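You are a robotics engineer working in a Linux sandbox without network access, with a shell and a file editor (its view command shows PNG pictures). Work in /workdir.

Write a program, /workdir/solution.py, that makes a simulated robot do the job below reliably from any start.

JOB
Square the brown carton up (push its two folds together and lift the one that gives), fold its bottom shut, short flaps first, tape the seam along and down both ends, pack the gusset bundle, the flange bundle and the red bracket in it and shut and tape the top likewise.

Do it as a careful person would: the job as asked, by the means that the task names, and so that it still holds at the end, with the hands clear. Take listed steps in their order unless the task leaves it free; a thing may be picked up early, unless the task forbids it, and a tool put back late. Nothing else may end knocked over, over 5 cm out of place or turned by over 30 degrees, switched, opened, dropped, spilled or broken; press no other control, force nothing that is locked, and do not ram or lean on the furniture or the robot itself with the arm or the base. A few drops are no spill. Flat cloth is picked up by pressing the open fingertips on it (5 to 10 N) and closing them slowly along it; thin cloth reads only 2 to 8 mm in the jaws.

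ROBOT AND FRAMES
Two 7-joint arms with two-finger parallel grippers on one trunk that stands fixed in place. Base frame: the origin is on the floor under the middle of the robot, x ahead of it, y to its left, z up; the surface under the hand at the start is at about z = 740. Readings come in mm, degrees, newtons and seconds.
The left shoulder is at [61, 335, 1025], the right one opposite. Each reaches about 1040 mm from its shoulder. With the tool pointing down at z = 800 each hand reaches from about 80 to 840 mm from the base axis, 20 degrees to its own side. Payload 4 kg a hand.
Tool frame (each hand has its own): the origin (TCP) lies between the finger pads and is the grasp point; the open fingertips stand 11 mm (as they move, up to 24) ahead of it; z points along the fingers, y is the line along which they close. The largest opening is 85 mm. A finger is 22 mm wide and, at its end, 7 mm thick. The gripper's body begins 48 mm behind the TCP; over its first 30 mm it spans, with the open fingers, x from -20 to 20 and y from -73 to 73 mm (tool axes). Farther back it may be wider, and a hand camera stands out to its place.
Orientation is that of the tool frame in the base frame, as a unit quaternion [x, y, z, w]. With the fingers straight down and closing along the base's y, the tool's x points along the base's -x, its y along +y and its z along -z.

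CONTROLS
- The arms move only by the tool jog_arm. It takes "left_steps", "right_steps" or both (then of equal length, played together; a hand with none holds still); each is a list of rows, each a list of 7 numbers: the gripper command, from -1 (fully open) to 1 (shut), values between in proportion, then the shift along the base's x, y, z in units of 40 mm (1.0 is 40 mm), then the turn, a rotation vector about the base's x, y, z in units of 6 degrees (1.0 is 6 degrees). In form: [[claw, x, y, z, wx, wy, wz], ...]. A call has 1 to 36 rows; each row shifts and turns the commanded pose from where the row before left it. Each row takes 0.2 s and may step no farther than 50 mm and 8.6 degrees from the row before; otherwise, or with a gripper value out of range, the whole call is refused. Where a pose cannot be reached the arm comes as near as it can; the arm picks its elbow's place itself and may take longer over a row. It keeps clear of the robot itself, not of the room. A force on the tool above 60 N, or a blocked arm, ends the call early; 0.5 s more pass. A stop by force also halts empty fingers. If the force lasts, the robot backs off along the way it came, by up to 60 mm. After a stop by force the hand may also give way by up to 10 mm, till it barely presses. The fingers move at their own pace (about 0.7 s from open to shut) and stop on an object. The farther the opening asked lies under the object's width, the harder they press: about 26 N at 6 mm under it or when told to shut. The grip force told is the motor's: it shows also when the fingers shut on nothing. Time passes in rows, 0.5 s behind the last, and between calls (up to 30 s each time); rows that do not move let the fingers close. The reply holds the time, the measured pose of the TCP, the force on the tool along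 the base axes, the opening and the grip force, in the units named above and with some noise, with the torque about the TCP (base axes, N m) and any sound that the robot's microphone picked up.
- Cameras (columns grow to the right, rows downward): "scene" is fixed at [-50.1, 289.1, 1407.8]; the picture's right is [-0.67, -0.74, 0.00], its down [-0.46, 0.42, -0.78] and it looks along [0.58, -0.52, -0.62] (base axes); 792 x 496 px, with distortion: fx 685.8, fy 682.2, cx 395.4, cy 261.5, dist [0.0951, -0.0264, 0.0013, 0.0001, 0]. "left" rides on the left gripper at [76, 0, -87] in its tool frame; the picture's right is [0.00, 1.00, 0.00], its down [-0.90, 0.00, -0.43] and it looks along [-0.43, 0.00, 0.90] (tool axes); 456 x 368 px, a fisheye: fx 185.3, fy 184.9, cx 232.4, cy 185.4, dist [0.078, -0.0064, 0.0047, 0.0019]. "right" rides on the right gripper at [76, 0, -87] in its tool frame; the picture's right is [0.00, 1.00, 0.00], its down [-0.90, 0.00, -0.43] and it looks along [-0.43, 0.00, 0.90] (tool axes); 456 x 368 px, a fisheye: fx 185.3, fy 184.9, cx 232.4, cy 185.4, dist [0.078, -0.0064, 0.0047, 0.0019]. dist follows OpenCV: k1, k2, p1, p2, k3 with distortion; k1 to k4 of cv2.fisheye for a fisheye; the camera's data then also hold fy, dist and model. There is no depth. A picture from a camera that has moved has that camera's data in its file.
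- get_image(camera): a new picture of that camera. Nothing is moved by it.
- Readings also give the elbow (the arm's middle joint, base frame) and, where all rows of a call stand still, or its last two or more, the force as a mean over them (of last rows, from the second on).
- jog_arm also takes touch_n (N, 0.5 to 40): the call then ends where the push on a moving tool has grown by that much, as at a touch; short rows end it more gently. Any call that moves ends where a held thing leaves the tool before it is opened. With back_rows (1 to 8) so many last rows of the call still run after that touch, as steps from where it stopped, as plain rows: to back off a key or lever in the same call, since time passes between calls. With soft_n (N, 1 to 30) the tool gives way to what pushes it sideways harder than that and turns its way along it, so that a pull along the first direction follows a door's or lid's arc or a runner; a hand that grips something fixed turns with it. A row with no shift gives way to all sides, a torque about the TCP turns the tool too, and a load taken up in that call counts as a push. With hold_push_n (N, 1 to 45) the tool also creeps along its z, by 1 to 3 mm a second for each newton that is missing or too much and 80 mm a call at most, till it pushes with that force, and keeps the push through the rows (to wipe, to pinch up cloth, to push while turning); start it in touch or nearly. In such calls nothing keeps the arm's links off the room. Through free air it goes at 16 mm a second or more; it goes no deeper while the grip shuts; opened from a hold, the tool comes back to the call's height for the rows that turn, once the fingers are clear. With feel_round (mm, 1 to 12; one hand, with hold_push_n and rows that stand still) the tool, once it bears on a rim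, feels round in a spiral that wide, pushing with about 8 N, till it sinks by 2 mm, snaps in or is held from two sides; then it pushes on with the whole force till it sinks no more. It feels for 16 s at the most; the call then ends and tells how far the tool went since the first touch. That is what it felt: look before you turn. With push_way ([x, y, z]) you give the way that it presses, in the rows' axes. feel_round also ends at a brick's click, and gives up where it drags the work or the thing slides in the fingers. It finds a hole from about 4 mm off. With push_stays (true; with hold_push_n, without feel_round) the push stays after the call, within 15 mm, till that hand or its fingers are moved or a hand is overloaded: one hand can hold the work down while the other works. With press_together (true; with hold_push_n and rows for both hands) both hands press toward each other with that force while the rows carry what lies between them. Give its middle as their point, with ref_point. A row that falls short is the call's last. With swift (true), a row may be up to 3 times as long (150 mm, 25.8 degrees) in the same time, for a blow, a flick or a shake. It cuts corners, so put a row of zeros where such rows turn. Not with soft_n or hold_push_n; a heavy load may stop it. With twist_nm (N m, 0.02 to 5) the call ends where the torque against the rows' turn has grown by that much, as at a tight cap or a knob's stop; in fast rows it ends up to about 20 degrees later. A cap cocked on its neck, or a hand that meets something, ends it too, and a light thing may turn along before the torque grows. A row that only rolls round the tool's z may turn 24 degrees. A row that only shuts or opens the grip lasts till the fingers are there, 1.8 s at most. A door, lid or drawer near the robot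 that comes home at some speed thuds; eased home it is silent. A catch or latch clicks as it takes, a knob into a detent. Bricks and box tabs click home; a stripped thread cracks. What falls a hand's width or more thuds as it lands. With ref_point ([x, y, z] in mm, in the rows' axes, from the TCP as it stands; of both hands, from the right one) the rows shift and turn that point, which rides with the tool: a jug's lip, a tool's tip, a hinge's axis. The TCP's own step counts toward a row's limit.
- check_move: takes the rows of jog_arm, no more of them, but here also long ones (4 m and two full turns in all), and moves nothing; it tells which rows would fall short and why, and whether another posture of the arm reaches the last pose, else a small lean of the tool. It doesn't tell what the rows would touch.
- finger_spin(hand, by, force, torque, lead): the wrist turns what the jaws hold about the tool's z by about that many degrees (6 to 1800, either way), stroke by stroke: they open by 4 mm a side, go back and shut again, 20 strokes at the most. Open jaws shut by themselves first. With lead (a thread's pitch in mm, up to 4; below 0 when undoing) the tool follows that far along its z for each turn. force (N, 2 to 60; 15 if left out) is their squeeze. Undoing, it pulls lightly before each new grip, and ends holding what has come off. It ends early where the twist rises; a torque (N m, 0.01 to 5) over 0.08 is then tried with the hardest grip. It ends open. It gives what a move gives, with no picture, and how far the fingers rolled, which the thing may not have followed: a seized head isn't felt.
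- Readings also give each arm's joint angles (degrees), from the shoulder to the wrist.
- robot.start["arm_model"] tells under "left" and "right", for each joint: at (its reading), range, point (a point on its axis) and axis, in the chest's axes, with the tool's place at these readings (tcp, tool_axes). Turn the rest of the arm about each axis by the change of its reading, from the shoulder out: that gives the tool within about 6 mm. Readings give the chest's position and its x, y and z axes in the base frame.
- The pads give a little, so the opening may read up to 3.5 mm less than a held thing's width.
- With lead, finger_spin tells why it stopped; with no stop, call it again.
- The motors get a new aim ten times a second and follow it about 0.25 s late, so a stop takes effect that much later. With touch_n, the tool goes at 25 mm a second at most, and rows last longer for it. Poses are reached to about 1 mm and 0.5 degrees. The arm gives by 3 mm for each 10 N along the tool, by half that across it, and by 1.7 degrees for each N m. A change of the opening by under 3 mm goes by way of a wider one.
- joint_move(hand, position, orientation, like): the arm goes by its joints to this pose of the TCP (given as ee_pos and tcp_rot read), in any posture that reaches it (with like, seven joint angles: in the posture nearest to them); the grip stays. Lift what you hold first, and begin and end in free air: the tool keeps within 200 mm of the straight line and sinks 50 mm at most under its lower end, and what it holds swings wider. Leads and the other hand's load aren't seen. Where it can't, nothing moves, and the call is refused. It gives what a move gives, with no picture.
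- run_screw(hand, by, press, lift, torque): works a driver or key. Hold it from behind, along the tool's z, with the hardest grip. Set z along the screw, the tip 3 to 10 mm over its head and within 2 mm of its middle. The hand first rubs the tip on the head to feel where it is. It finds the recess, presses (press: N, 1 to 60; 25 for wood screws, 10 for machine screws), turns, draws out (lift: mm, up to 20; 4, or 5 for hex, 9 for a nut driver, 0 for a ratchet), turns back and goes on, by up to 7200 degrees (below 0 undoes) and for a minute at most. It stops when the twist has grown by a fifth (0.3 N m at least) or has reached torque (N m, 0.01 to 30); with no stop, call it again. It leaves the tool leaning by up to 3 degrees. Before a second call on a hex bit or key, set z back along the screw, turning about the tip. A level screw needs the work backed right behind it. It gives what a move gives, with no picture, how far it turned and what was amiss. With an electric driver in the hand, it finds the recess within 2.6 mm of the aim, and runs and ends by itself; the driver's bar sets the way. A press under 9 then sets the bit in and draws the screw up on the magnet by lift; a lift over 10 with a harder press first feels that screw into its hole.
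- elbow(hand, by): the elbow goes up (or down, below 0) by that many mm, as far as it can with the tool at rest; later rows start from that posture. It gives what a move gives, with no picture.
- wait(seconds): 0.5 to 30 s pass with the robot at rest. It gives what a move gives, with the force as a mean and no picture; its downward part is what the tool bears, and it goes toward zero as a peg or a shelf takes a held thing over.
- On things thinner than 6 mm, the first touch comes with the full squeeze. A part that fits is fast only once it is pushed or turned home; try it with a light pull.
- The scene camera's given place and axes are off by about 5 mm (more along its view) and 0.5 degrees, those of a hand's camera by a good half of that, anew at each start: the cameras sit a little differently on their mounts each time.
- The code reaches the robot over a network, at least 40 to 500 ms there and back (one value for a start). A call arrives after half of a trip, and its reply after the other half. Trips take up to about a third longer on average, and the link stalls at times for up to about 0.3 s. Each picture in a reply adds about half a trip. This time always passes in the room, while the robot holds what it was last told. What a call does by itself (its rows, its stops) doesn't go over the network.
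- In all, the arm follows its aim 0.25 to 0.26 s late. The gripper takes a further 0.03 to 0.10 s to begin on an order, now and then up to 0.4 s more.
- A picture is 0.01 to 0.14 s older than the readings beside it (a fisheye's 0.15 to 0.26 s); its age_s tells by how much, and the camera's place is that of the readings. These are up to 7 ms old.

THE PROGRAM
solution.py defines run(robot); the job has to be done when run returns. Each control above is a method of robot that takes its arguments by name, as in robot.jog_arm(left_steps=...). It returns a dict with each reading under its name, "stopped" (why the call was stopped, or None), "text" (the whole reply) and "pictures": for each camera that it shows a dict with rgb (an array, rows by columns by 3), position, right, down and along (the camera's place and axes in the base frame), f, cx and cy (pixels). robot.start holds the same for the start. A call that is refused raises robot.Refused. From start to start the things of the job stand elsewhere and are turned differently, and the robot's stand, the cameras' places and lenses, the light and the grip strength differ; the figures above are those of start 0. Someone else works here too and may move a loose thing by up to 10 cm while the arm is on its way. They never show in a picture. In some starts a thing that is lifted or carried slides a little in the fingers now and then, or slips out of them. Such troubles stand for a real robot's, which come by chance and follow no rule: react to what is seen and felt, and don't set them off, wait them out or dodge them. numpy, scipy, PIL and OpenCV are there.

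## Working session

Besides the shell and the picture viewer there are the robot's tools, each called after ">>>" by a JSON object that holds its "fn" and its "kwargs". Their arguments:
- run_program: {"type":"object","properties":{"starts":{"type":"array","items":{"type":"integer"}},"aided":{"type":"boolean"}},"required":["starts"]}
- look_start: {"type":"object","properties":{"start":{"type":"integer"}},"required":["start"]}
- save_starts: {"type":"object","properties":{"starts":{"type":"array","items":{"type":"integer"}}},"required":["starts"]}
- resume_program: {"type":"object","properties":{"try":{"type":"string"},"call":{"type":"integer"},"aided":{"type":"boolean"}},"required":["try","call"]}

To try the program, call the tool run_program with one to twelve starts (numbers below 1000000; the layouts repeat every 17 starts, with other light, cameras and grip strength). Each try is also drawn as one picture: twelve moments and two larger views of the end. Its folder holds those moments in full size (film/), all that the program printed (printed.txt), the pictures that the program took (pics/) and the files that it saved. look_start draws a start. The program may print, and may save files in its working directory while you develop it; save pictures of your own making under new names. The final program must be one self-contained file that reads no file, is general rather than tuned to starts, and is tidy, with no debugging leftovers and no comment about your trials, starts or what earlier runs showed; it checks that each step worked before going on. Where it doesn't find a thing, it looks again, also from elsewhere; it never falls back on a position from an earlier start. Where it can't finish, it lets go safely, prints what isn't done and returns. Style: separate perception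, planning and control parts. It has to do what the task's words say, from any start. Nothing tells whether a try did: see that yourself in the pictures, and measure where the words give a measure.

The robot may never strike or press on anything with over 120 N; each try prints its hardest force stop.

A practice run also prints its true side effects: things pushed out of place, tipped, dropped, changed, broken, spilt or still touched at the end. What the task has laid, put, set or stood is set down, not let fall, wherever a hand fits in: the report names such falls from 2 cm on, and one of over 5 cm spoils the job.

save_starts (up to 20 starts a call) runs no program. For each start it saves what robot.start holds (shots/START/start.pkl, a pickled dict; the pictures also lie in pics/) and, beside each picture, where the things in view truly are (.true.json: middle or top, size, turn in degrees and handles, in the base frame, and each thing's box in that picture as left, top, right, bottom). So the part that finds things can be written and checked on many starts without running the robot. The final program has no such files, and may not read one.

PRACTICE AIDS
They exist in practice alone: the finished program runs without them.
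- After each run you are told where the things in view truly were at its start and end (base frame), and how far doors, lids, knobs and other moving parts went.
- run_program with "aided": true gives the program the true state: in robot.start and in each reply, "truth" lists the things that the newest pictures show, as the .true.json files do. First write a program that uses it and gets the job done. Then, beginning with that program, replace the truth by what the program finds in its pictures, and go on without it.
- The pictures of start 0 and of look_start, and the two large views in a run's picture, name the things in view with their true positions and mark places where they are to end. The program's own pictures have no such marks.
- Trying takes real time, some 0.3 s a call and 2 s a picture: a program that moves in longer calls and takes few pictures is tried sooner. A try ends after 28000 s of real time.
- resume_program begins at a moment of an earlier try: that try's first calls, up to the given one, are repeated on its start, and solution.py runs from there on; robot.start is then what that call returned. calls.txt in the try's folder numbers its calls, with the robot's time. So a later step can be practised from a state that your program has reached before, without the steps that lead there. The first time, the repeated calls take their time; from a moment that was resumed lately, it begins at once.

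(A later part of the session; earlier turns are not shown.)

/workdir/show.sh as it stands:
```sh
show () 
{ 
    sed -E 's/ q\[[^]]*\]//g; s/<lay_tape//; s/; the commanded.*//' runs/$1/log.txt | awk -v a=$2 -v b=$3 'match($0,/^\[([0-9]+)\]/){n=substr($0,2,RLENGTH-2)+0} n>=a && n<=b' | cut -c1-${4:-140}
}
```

View /workdir/v/m.png

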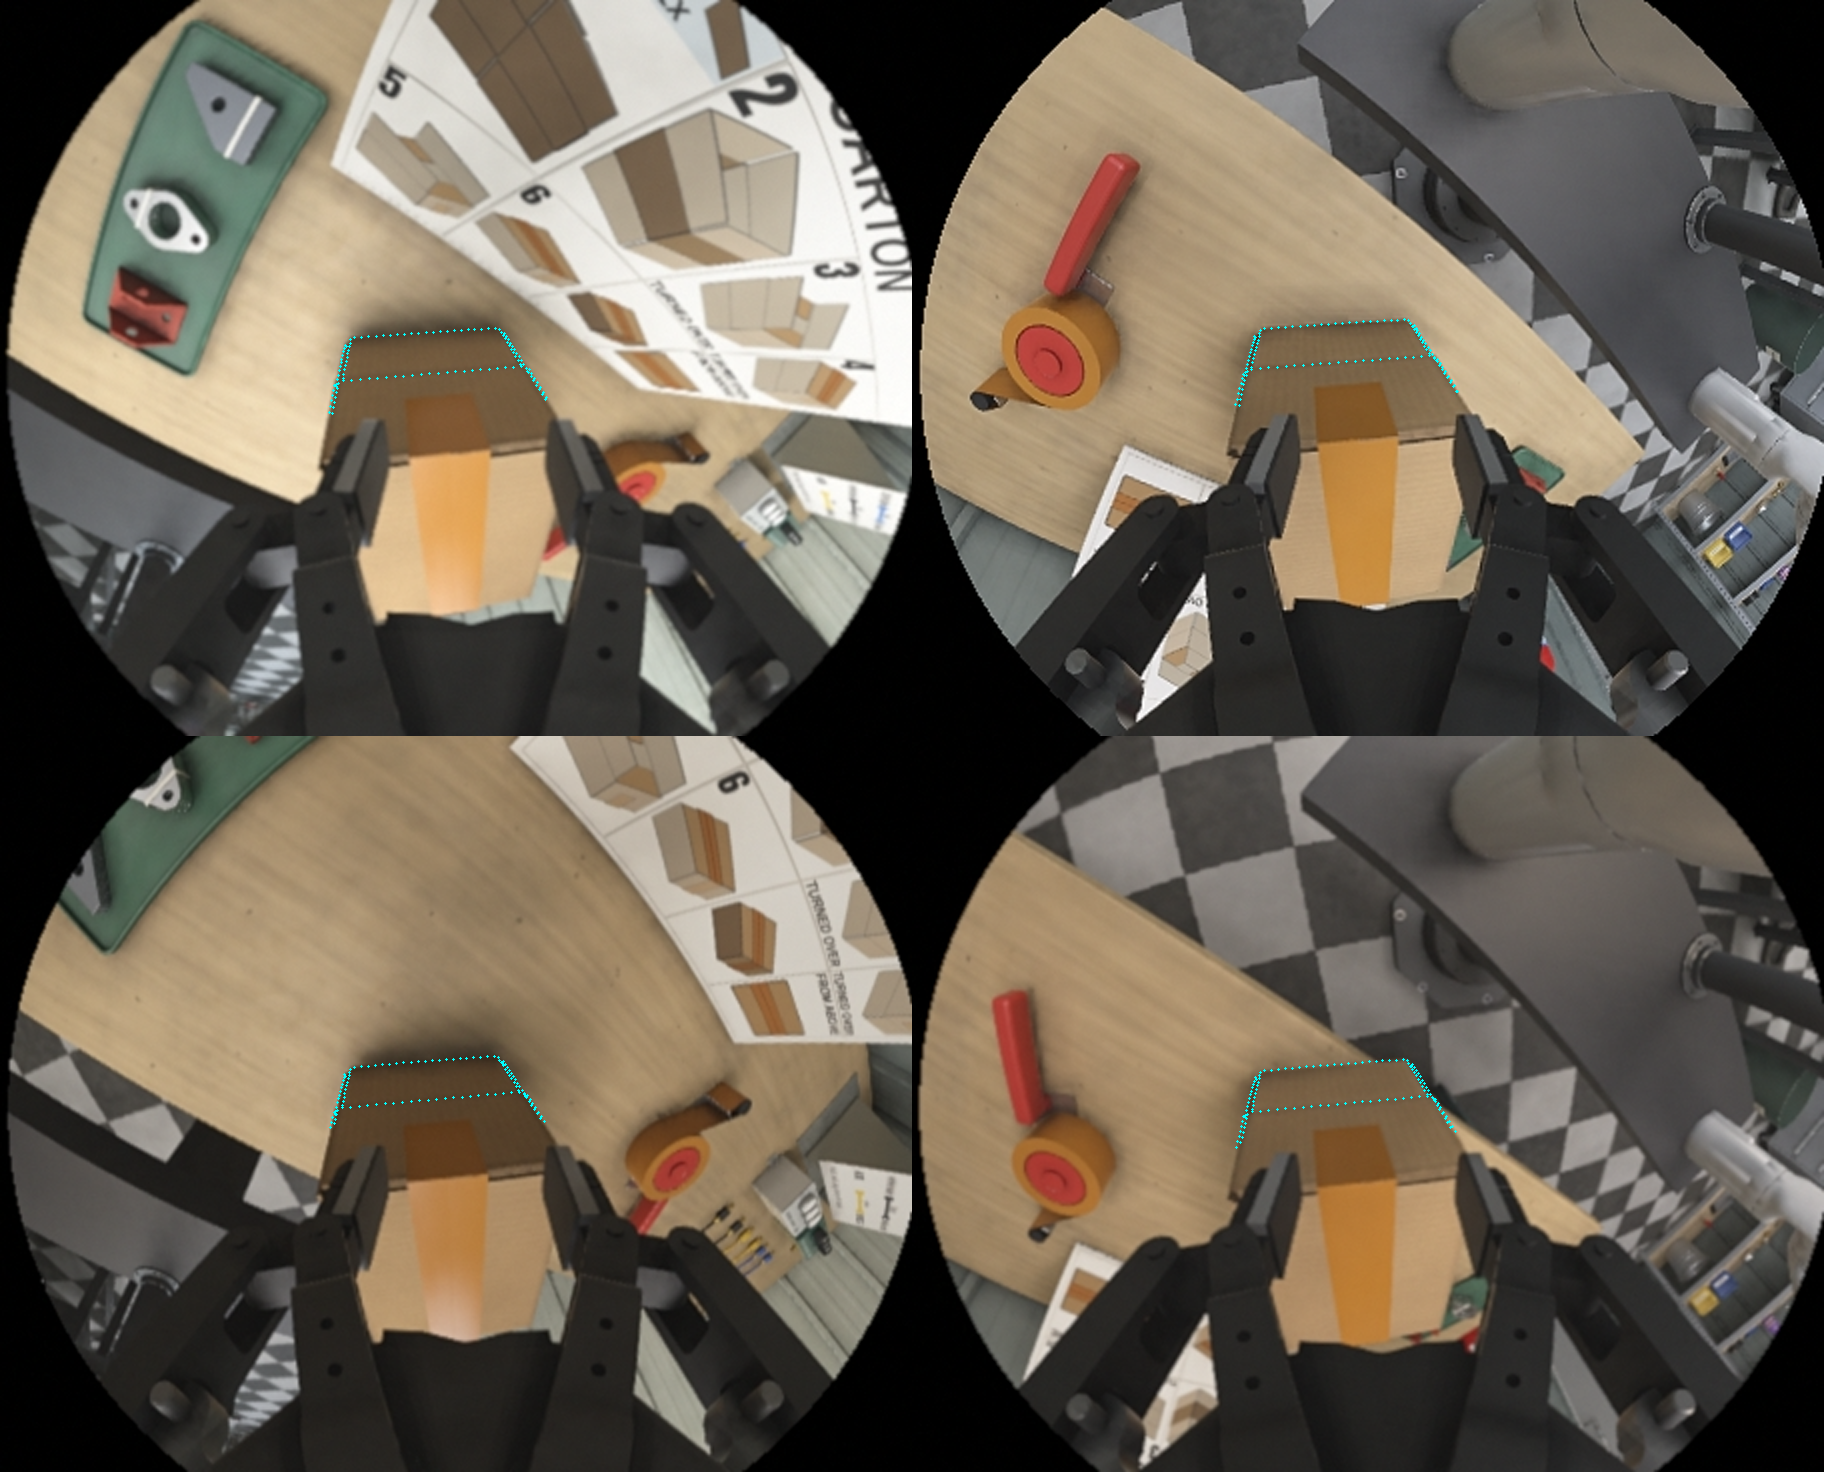

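```bash
cd /workdir; . show.sh; grep -nE "^===|@|PRINT" runs/058_start39/log.txt | cut -c1-190 | head -40; show 058_start39 84 150 200
```

```text
2:=== step 0 square the carton up from call 0
5:   @3 carton [[0.88]] [ 494 -166  740] -108.5 [2 0 0 0] 
9:   @8 carton [[0.89]] [ 491 -171  740] -108.0 [2 0 0 0]  ERR [1 0 0] -0.0 [2 0 0]
20:   @19 carton [[0.91]] [ 451 -297  740] -107.9 [83  0  0  0]  ERR [-16   2   0] 0.1 [88  0  0]
21:=== step 1 stand it bottom up from call 19
25:   @24 carton [[0.92]] [ 446 -308  740] -107.6 [86  0  0  0] 
36:   @35 carton [[0.86]] [ 453 -194  864] -90.4 [91  1  1  0]  ERR [-1  3  0] -0.4 [90  0  0]
37:=== step 2 fold the short bottom flaps from call 35
40:   @39 carton [[0.92]] [ 450 -195  864] -90.1 [88  1  1  0]  ERR [0 1 0] -0.1 [90  0  0]
49:   @48 carton [[0.93]] [ 452 -191  864] -90.6 [ 87 101   0   0]  ERR [-2  2  0] -0.6 [ 87 100   0]
50:=== step 3 fold the long bottom flaps from call 48
52:   @51 carton [[0.89]] [ 449 -193  864] -90.5 [ 87 104   1   0]  ERR [0 0 0] -0.5 [ 87 100   0]
60:   @59 carton [[0.85]] [ 450 -191  864] -91.1 [87 88 55  0]  ERR [-2  2  0] -0.1 [87 97 53]
61:=== step 4 tape the bottom from call 59
65:   @64 carton [[0.95]] [ 448 -193  864] -90.2 [88 88 55  0]  ERR [0 0 0] 0.8 [87 97 53]
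75:   @74 gun [[0.97]] [ 462 -503  769] -14.2  ERR [2 1 0] -0.2 tilt 0
79:   @78 gun [[1.0]] [ 461 -503  769] -14.4  ERR [2 1 0] -0.4 tilt 0
87:   @86 hold [[0.99, 0.81]] (43.6, array([-52.7, -17.5,  -3.3])) TRUE 43.8 [-52.  -17.5  -1.2]
89:   @88 carton [[0.8]] [ 427 -223  864] -141.3 [90 70 54  0] 
96:   @95 hold [[0.97, 0.83]] (43.8, array([-52. , -17.5,  -3.7])) TRUE 43.6 [-52.  -17.7  -0.7]
121:PRINT Trying to tape the bottom: a hand was stopped (stopped in row 28 (right hand): the force on the tool passed its limit at 62 N (the readings are from after the stop); the commanded 
124:   @122 hold [[0.98, 0.98]] (41.3, array([-57.8, -17.5,  -3. ])) TRUE 41.7 [-56.1 -17.2  -1.9]
131:   @129 gun [[1.0]] [ 456 -502  769] -14.8  ERR [2 1 0] -0.8 tilt 0
135:   @133 carton [[0.44, 0.36]] None None  TRUE [ 179 -438  864] -135.0 [90 97 90]
137:   @135 carton [[0.47, 0.47]] None None  TRUE [ 179 -438  864] -135.0 [90 97 90]
139:   @137 carton [[0.38, 0.35]] None None 
142:   @140 carton [[0.39, 0.37]] None None 
145:   @143 carton [[0.47, 0.41]] None None  TRUE [ 179 -438  864] -135.0 [90 97 90]
146:PRINT Trying to tape the bottom: the carton is not to be seen.
147:PRINT Not yet done: tape the bottom.
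148:=== step 4 tape the bottom from call 143
150:   @145 gun [[0.99]] [ 457 -502  769] -14.7  ERR [3 2 0] -0.7 tilt 0
154:   @149 gun [[1.0]] [ 456 -502  769] -14.7  ERR [2 1 0] -0.7 tilt 0
161:   @156 hold [[0.98, 0.98]] (45.8, array([-53.9, -17.5,  -1.5])) TRUE 45.9 [-52.9 -17.3   0.8]
163:   @158 carton [[0.28]] None None  TRUE [ 179 -438  864] -135.0 [90 97 90]
166:   @161 carton [[0.31]] None None  TRUE [ 180 -438  864] -135.0 [90 97 90]
168:   @163 carton [[0.46]] None None  TRUE [ 180 -438  864] -135.0 [90 97 90]
170:   @165 carton [[0.41]] None None  TRUE [ 180 -438  864] -135.0 [90 97 90]
172:   @167 carton [[0.33]] None None  TRUE [ 180 -438  864] -135.0 [90 97 90]
174:   @169 carton [[0.4]] None None  TRUE [ 180 -438  864] -135.0 [90 97 90]
[84] take_gun<tape 286s | r [449 -518 865] F[-0.2 -0.3 -3.3] g22/22 
[85] take_gun<tape 288s | r [449 -518 986] F[0.6 0.3 -4.5] g22/23 
   @86 hold [[0.99, 0.81]] (43.6, array([-52.7, -17.5,  -3.3])) TRUE 43.8 [-52.  -17.5  -1.2]
[87] reach_carton<bring_gun_to_seam 292s | l [380 -150 1076] F[0.4 0. 0.1] g85/0 
   @88 carton [[0.8]] [ 427 -223  864] -141.3 [90 70 54  0] 
[89] reach_carton<bring_gun_to_seam 295s | l [375 -144 1076] F[0.2 -0.1 -0.4] g85/0 
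[90] bring_gun_to_seam<tape 298s | l [275 -143 1074] F[-0.2 -0.5 0. ] g85/0 
[91] bring_gun_to_seam<tape 299s | l [274 -141 1006] F[1. 0. -0.2] g85/0 
[92] bring_gun_to_seam<tape 304s | r [448 -435 1149] F[-1.4 -0.3 -3.4] g22/22 
[93] bring_gun_to_seam<tape joint_move 306s | r [448 -432 1149] F[0.5 0.2 -4.3] g22/23 
[94] bring_gun_to_seam<tape 310s | r [561 -114 1045] F[-0.5 0.2 -4.5] g22/23 
   @95 hold [[0.97, 0.83]] (43.8, array([-52. , -17.5,  -3.7])) TRUE 43.6 [-52.  -17.7  -0.7]
[96] bring_gun_to_seam<tape 312s | r [561 -113 1046] F[-1.3 1. -4.2] g22/22 
[97] lay_tape<tape 315s | l [370 -259 1007] F[0.7 -0.4 -0.9] g85/0 
[98] hold_shut 317s | l [371 -261 935] F[0.4 -1.2 9. ] g85/1 
[99] hold_shut 319s | l [371 -261 929] F[1.7 0.1 10.5] g86/2 
[100] hold_shut 320s | l [371 -262 928] F[0.5 1.5 18.5] g86/3 
[101] lay_tape<tape wait 323s | l [371 -262 928] F[-0.2 1.4 19.1] g86/2 | r [560 -113 1046] F[-0.1 -0.8 -4.2] g22/23 
[102] press 325s | r [536 -133 1047] F[3.4 3.2 -4.2] g22/23 
[103] press 329s | r [534 -134 1104] F[3.9 2.9 -4.4] g22/22 !! heard: rip, rip
[104] press 331s | r [530 -137 1116] F[3.4 2.1 2.2] g22/22 !! heard: rip
[105] press 333s | r [528 -138 1116] F[2.8 2.6 -0.4] g22/22 
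[106] press 335s | r [523 -141 1117] F[5.3 5. 4.6] g22/23 
[107] press 338s | r [486 -169 1118] F[4.5 5.5 3.5] g33/21 
[108] leave_top 340s | l [369 -259 965] F[-0.1 -0.4 0.6] g85/0 !! heard: snap
[109] leave_top 343s | l [288 -158 996] F[0. -0.1 0.3] g85/0 
[110] press 345s | r [485 -172 1092] F[0.3 1.3 -4.4] g22/22 
[111] press 347s | r [484 -172 1072] F[0.5 -0.1 -4.1] g22/22 
[112] press 349s | r [484 -172 1052] F[-0.3 0.6 -3.8] g22/22 
[113] press 353s | r [412 -230 991] F[-0.5 -0.3 -4.3] g22/22 
[114] press 355s | r [413 -230 975] F[0.3 0.2 -4.2] g22/22 
[115] press 357s | r [413 -230 958] F[0.1 -0.2 -3.7] g22/22 
[116] press 364s | r [317 -307 951] F[1.3 1. 3.4] g22/23 
[117] lay_tape<tape 370s | r [250 -364 940] F[-0.7 -1. 4.5] g22/22 !! stopped in row 28 (right hand): the force on the tool passed its limit at 62 N (the readings are from after the stop); the command
[118] withdraw<tape 371s | l [288 -157 1076] F[0.2 -0.2 -0.4] g85/0 
[119] withdraw<tape 374s | r [236 -372 1132] F[0. -0.7 -3.9] g22/23 
PRINT Trying to tape the bottom: a hand was stopped (stopped in row 28 (right hand): the force on the tool passed its limit at 62 N (the readings are from after the stop)
[120] put_gun_down 379s | r [434 -511 982] F[-0.6 0. -4.7] g22/23 
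[121] put_gun_down 380s | r [432 -513 986] F[-0.4 -0.2 -3.6] g22/23 
   @122 hold [[0.98, 0.98]] (41.3, array([-57.8, -17.5,  -3. ])) TRUE 41.7 [-56.1 -17.2  -1.9]
[123] put_gun_down 383s | r [425 -512 857] F[-0.2 -0.7 -4.4] g22/23 
[124] put_gun_down 385s | r [423 -511 840] F[-0.1 0.3 -3.4] g22/23 
[125] put_gun_down 387s | r [423 -511 839] F[-0.1 0.7 -2.8] g22/9 
[126] put_gun_down 390s | r [400 -507 773] F[0.6 0.7 2.2] g22/9 
[127] put_gun_down 392s | r [400 -507 773] F[-0.8 -0.1 -0.7] g45/0 
[128] put_gun_down 395s | r [364 -497 874] F[-0.9 -0.4 -0.9] g45/0 
   @129 gun [[1.0]] [ 456 -502  769] -14.8  ERR [2 1 0] -0.8 tilt 0
[130] search<look_for_carton 398s | r [365 -496 1074] F[-0.2 0.3 -0.1] g45/0 
[131] search<look_for_carton joint_move 403s | r [385 -236 1075] F[-0.4 0. 0. ] g45/0 
[132] search<look_for_carton 407s | l [400 144 1074] F[0. -0.3 -1.1] g85/0 | r [385 -236 1075] F[0.1 0.3 0.5] g85/0 
   @133 carton [[0.44, 0.36]] None None  TRUE [ 179 -438  864] -135.0 [90 97 90]
[134] search<look_for_carton 412s | l [400 144 1074] F[-0.6 0.7 0.8] g85/0 | r [361 -119 1074] F[-0.7 0. -0.2] g85/0 
   @135 carton [[0.47, 0.47]] None None  TRUE [ 179 -438  864] -135.0 [90 97 90]
[136] search<look_for_carton 420s | l [400 144 1074] F[0.1 0.4 0.3] g85/0 | r [379 -354 1076] F[0.7 -0.1 0.3] g85/0 
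   @137 carton [[0.38, 0.35]] None None 
[138] search<look_for_carton joint_move 429s | r [494 -233 1075] F[0.3 0.4 -0.6] g85/0 
[139] search<look_for_carton 430s | l [400 144 1074] F[0.2 0.2 -0.1] g85/0 | r [493 -233 1075] F[-0.4 0.9 0.3] g85/0 
   @140 carton [[0.39, 0.37]] None None 
[141] search<look_for_carton joint_move 439s | r [353 -207 1075] F[0.7 1.6 0.4] g85/0 
[142] search<look_for_carton 441s | l [400 144 1074] F[0.1 -0.8 0.5] g85/0 | r [353 -207 1075] F[0.1 -0.5 0. ] g85/0 
   @143 carton [[0.47, 0.41]] None None  TRUE [ 179 -438  864] -135.0 [90 97 90]
PRINT Trying to tape the bottom: the carton is not to be seen.
PRINT Not yet done: tape the bottom.
=== step 4 tape the bottom from call 143
[144] search<look_for_gun 449s | l [400 144 1074] F[0.2 -0.7 -0.6] g85/0 | r [415 -484 1074] F[0. 1.1 0.4] g85/0 
   @145 gun [[0.99]] [ 457 -502  769] -14.7  ERR [3 2 0] -0.7 tilt 0
[146] take_gun<tape joint_move 454s | r [370 -497 1075] F[-0.7 0.2 -0.3] g85/0 
[147] take_gun<tape 455s | r [371 -497 1076] F[0.5 -0.2 -0.8] g45/0 
[148] take_gun<tape 457s | r [370 -496 876] F[-0.4 0.2 0. ] g45/0 
   @149 gun [[1.0]] [ 456 -502  769] -14.7  ERR [2 1 0] -0.7 tilt 0
[150] take_gun<tape 460s | r [386 -501 829] F[0.4 -0.3 -0.3] g45/0 
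```

```bash
cd /workdir; . show.sh; for s in 37 41 42 43 50; do echo "### $s"; grep -E "^===|PRINT|!!" runs/058_start$s/log.txt | grep -vE "heard: (rip, )*rip$" | sed -E 's/ q\[[^]]*\]//g; s/<lay_tape//; s/; the commanded.*//' | cut -c1-200 | grep -v "does not stay\|Not yet done\|=== step [0-3]"; done
```

```text
### 37
[29] carry<stand_up 97s | l [443 -62 863] F[-0.3 2.9 -0.4] g55/0 | r [442 -329 864] F[0.3 -2. 1.3] g55/0 !! stopped in row 9 (right hand): the force on the tool changed by as much as was asked
=== step 4 tape the bottom from call 59
[109] leave_top 345s | l [368 -257 941] F[-0.3 -0.8 2.6] g86/0 !! stopped in row 3 (left hand): the held thing left the tool
[129] press 406s | r [252 -358 1024] F[-3.9 -1.4 -3.1] g22/40 !! heard: snap
=== step 4 tape the bottom from call 171
[223] press 651s | r [256 -354 1023] F[-2.3 -2.9 -4.3] g22/40 !! heard: snap
=== step 4 tape the bottom from call 265
[318] press 898s | r [258 -357 1029] F[-3.7 -2.6 -2.7] g22/40 !! heard: snap
=== step 4 tape the bottom from call 359
[411] press 1141s | r [262 -353 1022] F[-2.6 -2.3 -3. ] g22/41 !! heard: snap
=== step 4 tape the bottom from call 453
[505] press 1385s | r [268 -349 1024] F[-1.8 -3.4 -3. ] g22/40 !! heard: snap
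PRINT Not done: tape the bottom, put the tape gun back after the bottom, turn it over, pack the gusset bundle, pack the flange bundle, pack the red bracket, fold the short top flaps, fold the long top
### 41
[28] carry<stand_up 94s | l [443 -62 863] F[0.3 2.1 1.4] g55/0 | r [440 -329 863] F[0.5 -1.9 1. ] g55/0 !! stopped in row 9 (right hand): the force on the tool changed by as much as was asked
=== step 4 tape the bottom from call 59
[107] leave_top 327s | l [366 -261 945] F[0.3 -0.3 -1. ] g85/0 !! stopped in row 4 (left hand): the held thing left the tool
[124] press 379s | r [250 -364 1029] F[-1.4 -2.4 -3.6] g22/38 !! heard: snap
=== step 4 tape the bottom from call 166
[219] press 605s | r [255 -369 1029] F[-3.6 -2.4 -2.3] g22/38 !! heard: snap
=== step 4 tape the bottom from call 260
[314] press 833s | r [255 -369 1030] F[-3.2 -3. -3.4] g22/38 !! heard: snap
=== step 4 tape the bottom from call 355
[407] press 1057s | r [256 -370 1029] F[-4.3 -2.7 -2.6] g22/38 !! heard: snap
=== step 4 tape the bottom from call 449
[501] press 1283s | r [257 -369 1031] F[-2.6 -2.2 -3.3] g22/38 !! heard: snap
PRINT Not done: tape the bottom, put the tape gun back after the bottom, turn it over, pack the gusset bundle, pack the flange bundle, pack the red bracket, fold the short top flaps, fold the long top
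### 42
[29] carry<stand_up 91s | l [441 -63 865] F[-0.1 2.4 0.5] g55/0 | r [442 -330 864] F[-0.1 -2.8 0.2] g55/1 !! stopped in row 9 (left hand): the force on the tool changed by as much as was asked
=== step 4 tape the bottom from call 59
[107] leave_top 322s | l [368 -256 944] F[0. 0.1 0.8] g85/1 !! stopped in row 3 (left hand): the held thing left the tool
[128] press 382s | r [246 -356 1025] F[-3. -2.1 -3.8] g22/33 !! heard: snap
=== step 4 tape the bottom from call 172
[227] press 620s | r [251 -349 1025] F[-3.4 -3. -2. ] g22/32 !! heard: snap
=== step 4 tape the bottom from call 269
[323] press 854s | r [256 -344 1026] F[-3. -2.9 -3.6] g22/32 !! heard: snap
=== step 4 tape the bottom from call 364
[376] take_gun<tape 979s | r [486 -624 985] F[-0.6 -0.2 -0.6] g0/24 !! stopped in row 8 (right hand): the held thing left the tool
PRINT Trying to tape the bottom: a hand was stopped (stopped in row 8 (right hand): the held thing left the tool
=== step 4 tape the bottom from call 404
[423] bring_gun_to_seam<tape 1088s | r [459 -428 1144] F[0.4 0.9 0.7] g0/26 !! heard: thud / stopped in row 21 (right hand): the held thing left the tool
[428] withdraw<tape 1098s | r [588 -89 1117] F[-0.3 -0.4 0.7] g0/27 !! right hand out of reach, approached as far as the arm can: row 6 (row 6: joint 6 at its end (1 is at the shoulder); short by 10.0
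PRINT Trying to tape the bottom: the tape gun is not seen in the hand.
PRINT Not done: tape the bottom, put the tape gun back after the bottom, turn it over, pack the gusset bundle, pack the flange bundle, pack the red bracket, fold the short top flaps, fold the long top
### 43
[28] carry<stand_up 97s | l [442 -62 865] F[0.3 2.9 -0.2] g54/0 | r [442 -329 866] F[0.6 -1.9 1.1] g58/0 !! stopped in row 9 (right hand): the force on the tool changed by as much as was asked
=== step 4 tape the bottom from call 59
[126] press 405s | r [256 -372 1029] F[-2.1 -1.9 -3.5] g22/21 !! heard: snap
=== step 4 tape the bottom from call 168
[222] press 656s | r [255 -370 1029] F[-2.7 -3.1 -4.9] g22/21 !! heard: snap
=== step 4 tape the bottom from call 263
[316] press 901s | r [256 -371 1023] F[-3.6 -3.4 -1.6] g22/21 !! heard: snap
=== step 4 tape the bottom from call 357
[412] press 1154s | r [258 -372 1023] F[-3.8 -2.7 -1.8] g22/21 !! heard: snap
=== step 4 tape the bottom from call 453
[507] press 1400s | r [258 -371 1029] F[-4. -2.2 -2.5] g22/20 !! heard: snap
PRINT Not done: tape the bottom, put the tape gun back after the bottom, turn it over, pack the gusset bundle, pack the flange bundle, pack the red bracket, fold the short top flaps, fold the long top
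### 50
[29] carry<stand_up 93s | l [443 -61 864] F[0.4 2.5 0.3] g55/0 | r [442 -329 866] F[0.6 -3.1 0.9] g53/0 !! stopped in row 9 (left hand): the force on the tool changed by as much as was asked
=== step 4 tape the bottom from call 60
[125] press 372s | r [249 -358 1026] F[-2.1 -2.9 -3.1] g22/26 !! heard: snap
=== step 4 tape the bottom from call 167
[222] press 602s | r [250 -352 1029] F[-2.4 -2. -4.1] g22/25 !! heard: snap
=== step 4 tape the bottom from call 266
[319] press 833s | r [253 -355 1029] F[-2.8 -1.7 -4.2] g22/25 !! heard: snap
=== step 4 tape the bottom from call 361
[401] press 1022s | r [323 -298 1122] F[-0.6 0. 3.6] g22/25 !! heard: snap
[412] press 1056s | r [256 -352 1029] F[-4.2 -1.9 -2.5] g22/26 !! heard: snap
=== step 4 tape the bottom from call 454
[508] press 1288s | r [258 -351 1028] F[-3.3 -0.6 -4. ] g22/26 !! heard: snap
PRINT Not done: tape the bottom, put the tape gun back after the bottom, turn it over, pack the gusset bundle, pack the flange bundle, pack the red bracket, fold the short top flaps, fold the long top
```

```bash
cd /workdir; ls runs/058_start39 runs/058_start39/film; grep -n "" runs/058_start39/calls.txt | sed -n 104,120p | cut -c1-200
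```

```text
runs/058_start39:
calls.txt
ds
film
film.png
log.txt
pics
printed.txt
solution.py
st

runs/058_start39/film:
00_0s.png
01_31s.png
02_57s.png
03_101s.png
04_155s.png
05_209s.png
06_274s.png
07_340s.png
08_429s.png
09_601s.png
10_747s.png
11_899s.png
104:104 331.1 s jog_arm
105:105 332.9 s jog_arm
106:106 335.0 s jog_arm
107:107 338.3 s jog_arm
108:108 340.2 s jog_arm
109:109 342.9 s jog_arm
110:110 344.8 s jog_arm
111:111 346.7 s jog_arm
112:112 348.6 s jog_arm
113:113 353.4 s jog_arm
114:114 355.3 s jog_arm
115:115 357.2 s jog_arm
116:116 363.7 s jog_arm
117:117 369.9 s jog_arm
118:118 370.9 s jog_arm
119:119 374.4 s jog_arm
120:120 378.7 s jog_arm
```

```bash
cd /workdir; . show.sh; show 058_start42 366 436 190; show 058_start50 392 418 170
```

```text
[366] search<look_for_gun 960s | l [401 146 1074] F[0.8 -0.7 0.4] g55/0 | r [452 -581 1075] F[-0.4 0.3 -0.6] g85/0 
   @367 gun [[0.97]] [ 491 -605  769] 9.8  ERR [1 3 0] -0.2 tilt 0
[368] take_gun<tape 962s | r [410 -638 1074] F[0.4 -0.1 0.8] g45/0 
[369] take_gun<tape 964s | r [409 -638 876] F[-0.3 -0.5 -0.9] g45/0 
   @370 gun [[0.99]] [ 489 -606  769] 9.5  ERR [0 3 0] -0.5 tilt 0
[371] take_gun<tape 967s | r [422 -635 829] F[-0.4 0.5 -0.4] g45/0 
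[372] take_gun<tape 970s | r [444 -631 773] F[-0.5 0. -1.2] g45/0 
[373] grip_lightly<take_gun 972s | r [444 -631 773] F[0.1 0. 2.4] g22/10 
[374] take_gun<tape 975s | r [485 -623 866] F[-0.2 -0.4 -3.7] g22/10 
[375] take_gun<tape 977s | r [484 -623 867] F[0.1 0.1 -4.2] g22/32 
[376] take_gun<tape 979s | r [486 -624 985] F[-0.6 -0.2 -0.6] g0/24 !! stopped in row 8 (right hand): the held thing left the tool
PRINT Trying to tape the bottom: a hand was stopped (stopped in row 8 (right hand): the held thing left the tool
[377] 980s | r [485 -624 1073] F[0. 0.3 -0.2] g0/24 
[378] put_gun_down 982s | r [485 -624 1073] F[0.1 -0.7 -0.1] g45/0 
[379] search<look_for_carton joint_move 986s | r [396 -223 1075] F[0.4 -0.1 -0.3] g45/0 
[380] search<look_for_carton 988s | l [400 145 1075] F[-1.1 0.2 0.4] g55/0 | r [396 -222 1075] F[-0.2 0.8 -0.1] g85/0 
   @381 carton [[0.91]] [ 439 -208  864] -142.4 [90 90 90  1]  ERR [-1 -3  0] 0.6 [90 98 91]
   @382 tape [26 23 18 12  9 23 13  4  3  3  6  0  0  0  0  0  0]
[383] reach_carton<is_taped joint_move 997s | r [299 -319 1075] F[-0.1 -0.3 -0.8] g85/0 
[384] reach_carton<is_taped 999s | l [536 -66 1073] F[-0.4 1.4 -0.4] g55/0 | r [299 -319 1075] F[-0.5 0. -0.3] g55/0 
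[385] reach_carton<is_taped 1001s | l [578 -96 1000] F[0.3 0.3 0.2] g55/0 | r [300 -319 1000] F[-0.7 0.2 0.3] g55/0 
   @387 carton [[]] None None  TRUE [ 440 -211  864] -143.0 [90 98 91]
[388] search<look_for_carton 1004s | l [537 -67 1075] F[-0.1 -0.6 -0.6] g55/0 | r [299 -320 1074] F[0.4 -0.3 -0.9] g55/0 
[389] search<look_for_carton 1010s | l [401 146 1075] F[-0.2 -0.1 -0.8] g55/0 | r [397 -222 1074] F[0.2 0.6 -0.1] g85/0 
   @390 carton [[0.91]] [ 439 -208  864] -142.4 [90 90 90  1]  ERR [-1 -3  0] 0.6 [90 98 91]
[391] reach_carton<is_taped 1016s | l [537 -65 1074] F[0.7 -0.1 -0.2] g55/0 | r [300 -319 1074] F[-0.5 0.8 0.6] g55/0 
[392] reach_carton<is_taped 1018s | l [577 -94 998] F[-0.8 0.4 1.2] g55/0 | r [299 -319 998] F[-0.4 0.2 -0.1] g55/0 
   @394 carton [[]] None None  TRUE [ 440 -211  864] -143.0 [90 98 91]
[395] search<look_for_carton 1021s | l [537 -64 1075] F[0.7 -0.5 -0.7] g55/0 | r [300 -318 1075] F[-0.2 -0.1 -0.3] g55/0 
[396] search<look_for_carton 1027s | l [401 145 1075] F[1.1 0.3 0.1] g55/0 | r [396 -224 1075] F[0.4 0. -0.8] g85/0 
   @397 carton [[0.88]] [ 439 -208  864] -142.4 [90 90 90  1]  ERR [-1 -3  0] 0.6 [90 98 91]
[398] reach_carton<is_taped 1033s | l [538 -64 1075] F[0.9 0.6 -0.6] g55/0 | r [300 -319 1075] F[0.9 -0.3 -0.1] g55/0 
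[399] reach_carton<is_taped 1035s | l [579 -94 998] F[-0.5 0.9 -1.3] g55/0 | r [300 -318 999] F[0.5 -0.4 -0.3] g55/0 
   @401 carton [[]] None None  TRUE [ 440 -211  864] -143.0 [90 98 91]
[402] search<look_for_carton 1038s | l [537 -64 1076] F[0.1 -0.9 -0.3] g55/0 | r [302 -319 1074] F[-0.6 0.5 0. ] g55/0 
[403] search<look_for_carton 1044s | l [401 146 1075] F[1.1 0. -0.4] g55/0 | r [397 -222 1075] F[-0.4 -0.2 -0.4] g85/0 
   @404 carton [[0.9]] [ 439 -208  864] -142.4 [90 90 90  1]  ERR [-1 -3  0] 0.6 [90 98 91]
PRINT Trying to tape the bottom: the carton does not stay where it was seen.
PRINT Not yet done: tape the bottom.
=== step 4 tape the bottom from call 404
[405] search<look_for_gun joint_move 1049s | r [449 -598 1075] F[-0.9 0. -1.2] g85/0 
[406] search<look_for_gun 1050s | l [401 146 1075] F[-1. 0.1 0.4] g55/0 | r [449 -599 1075] F[-0.3 0.4 0. ] g85/0 
   @407 gun [[0.99]] [ 514 -707  769] 39.2  ERR [2 1 0] 0.2 tilt 0
[408] take_gun<tape 1054s | r [454 -765 1076] F[0.4 0.7 0.2] g45/0 
[409] take_gun<tape 1056s | r [459 -773 877] F[-0.4 0.1 0.4] g45/0 
   @410 gun [[0.98]] [ 511 -707  769] 39.2  ERR [-1  3  0] 0.2 tilt 0
[411] take_gun<tape 1059s | r [469 -764 831] F[0.7 -0.6 0.2] g45/0 
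[412] take_gun<tape 1062s | r [486 -751 773] F[-0.7 -1. 0.4] g45/0 
[413] grip_lightly<take_gun 1064s | r [486 -751 773] F[0.3 -0.6 -0.2] g22/10 
[414] take_gun<tape 1068s | r [517 -725 866] F[-0.1 0.5 -4.4] g22/10 
[415] take_gun<tape 1069s | r [517 -725 865] F[0. -0.8 -4.5] g22/32 
[416] take_gun<tape 1072s | r [517 -725 985] F[0.1 0. -4. ] g22/32 
   @417 hold [[0.98, 0.83]] (45.8, array([-52.1, -17.5,  -4.8])) TRUE 44.3 [-53.3 -17.1   0.4]
[418] reach_carton<bring_gun_to_seam 1075s | l [392 -139 1074] F[0.9 -0.2 0.7] g85/0 
   @419 carton [[0.9]] [ 440 -209  864] -142.5 [90 90 90  1]  ERR [-1 -1  0] 0.5 [90 98 91]
[420] reach_carton<bring_gun_to_seam 1078s | l [394 -140 1074] F[-0.3 -0.2 0.2] g85/0 
[421] bring_gun_to_seam<tape 1081s | l [292 -127 1075] F[0.5 0. 0.8] g85/0 
[422] bring_gun_to_seam<tape 1083s | l [293 -126 1006] F[-0.7 0. 1. ] g85/0 
[423] bring_gun_to_seam<tape 1088s | r [459 -428 1144] F[0.4 0.9 0.7] g0/26 !! heard: thud / stopped in row 21 (right hand): the held thing left the tool
[424] bring_gun_to_seam<tape 1089s | r [457 -417 1149] F[0.5 -0.4 -0.5] g0/26 
[425] bring_gun_to_seam<tape joint_move 1091s | r [456 -417 1149] F[0.6 0. 0.3] g0/27 
[426] bring_gun_to_seam<tape 1095s | r [573 -101 1047] F[0.2 -0.4 0.7] g0/27 
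[427] withdraw<tape 1096s | l [293 -127 1076] F[0.4 -0.1 -0.1] g85/0 
[428] withdraw<tape 1098s | r [588 -89 1117] F[-0.3 -0.4 0.7] g0/27 !! right hand out of reach, approached as far as the arm can: row 6 (row 6: joint 6 at its end (1 is at the shoulder); sho
PRINT Trying to tape the bottom: the tape gun is not seen in the hand.
[429] put_gun_down 1100s | r [588 -89 1117] F[0.2 0.2 -0.1] g45/0 
[430] search<look_for_carton joint_move 1105s | r [398 -224 1075] F[0.5 -0.4 -0.4] g45/0 
[431] search<look_for_carton 1109s | l [400 145 1075] F[-1. 0. -0.1] g85/0 | r [398 -224 1075] F[-0.4 -0.1 -0.8] g85/0 
   @432 carton [[0.93]] [340 -85 864] -118.3 [90 90 90  1]  ERR [-4 -4  0] 0.7 [90 98 91]
   @433 tape [21 26 27 26 23 20 15 11  0  0  0  0  0  0  0  0  0]
[434] reach_carton<is_taped joint_move 1118s | r [259 -244 1075] F[0.2 -0.5 -0.1] g85/0 
[435] reach_carton<is_taped 1120s | l [422 74 1076] F[0.1 0.2 1.3] g55/0 | r [259 -244 1075] F[0.3 -0.1 -0.1] g55/0 
[436] reach_carton<is_taped 1122s | l [422 74 999] F[-0.5 0.2 0.1] g55/0 | r [260 -244 997] F[-0.2 1. 0.9] g55/0 
   @438 carton [[]] None None  TRUE [342 -90 864] -119.0 [90 98 91]
[392] press 996s | r [542 -127 1106] F[3.6 3.6 -4.1] g22/25 !! heard: rip, rip
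[393] press 998s | r [538 -130 1118] F[3.5 2.5 1.5] g22/26 !! heard: rip
[394] press 1000s | r [536 -130 1118] F[3.7 2.5 0.9] g22/26 
[395] press 1002s | r [531 -133 1119] F[5.7 4.8 3.3] g22/26 
[396] press 1005s | r [491 -165 1121] F[-0.1 0.9 3.5] g22/26 !! heard: rip
[397] leave_top 1007s | l [374 -253 965] F[-0.1 0.7 -0.3] g85/0 
[398] leave_top 1009s | l [294 -150 996] F[-0.1 0.3 -0.8] g85/0 
[399] press 1011s | r [492 -164 1121] F[0. 0.8 3.6] g22/26 
[400] press 1016s | r [419 -222 1122] F[0.5 0.4 3. ] g22/25 
[401] press 1022s | r [323 -298 1122] F[-0.6 0. 3.6] g22/25 !! heard: snap
[402] lay_tape<tape 1030s | r [216 -384 1048] F[0.3 0.1 -3.9] g22/26 
[403] lay_tape<tape 1032s | l [434 -206 966] F[-0.8 -0.3 -0.6] g85/0 
[404] hold_shut 1034s | l [433 -205 930] F[0.3 0.2 0.3] g85/0 
[405] hold_shut 1035s | l [433 -206 928] F[0. 0.6 9.8] g86/0 
[406] hold_shut 1036s | l [434 -207 928] F[0. 1.7 16.6] g86/1 
[407] lay_tape<tape 1041s | r [185 -408 1000] F[-0.8 0.1 -3.8] g22/26 
[408] press 1043s | r [197 -398 1003] F[-4.2 -3.4 -2.4] g22/26 !! heard: rip
[409] press 1046s | r [199 -396 956] F[-4. -3.2 -1.7] g22/26 
[410] press 1051s | r [238 -365 1013] F[-3.3 -2.1 -2.6] g22/26 
[411] press 1053s | r [247 -359 1021] F[-2.7 -1.9 -3.2] g22/26 
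[412] press 1056s | r [256 -352 1029] F[-4.2 -1.9 -2.5] g22/26 !! heard: snap
[413] lay_tape<tape 1058s | r [221 -379 1019] F[0.3 -0.6 -3.9] g22/26 
[414] leave_top 1060s | l [434 -205 966] F[-0.2 -0.6 -0.1] g85/0 
[415] leave_top 1063s | l [353 -104 996] F[-0.4 -0.1 -0.5] g85/0 
[416] lay_tape<tape 1067s | l [399 145 1076] F[-0.4 -0.6 0. ] g85/0 
[417] lay_tape<tape 1070s | r [321 -494 1088] F[0.7 -0.4 -2.9] g22/25 
[418] put_gun_down<tape 1074s | r [456 -552 987] F[-0.1 0.1 -4.1] g22/26 
   @419 hold [[0.98, 0.98]] (41.2, array([-53.2, -17.5,  -3.3])) TRUE 40.7 [-54.1 -16.9   0.4]
```

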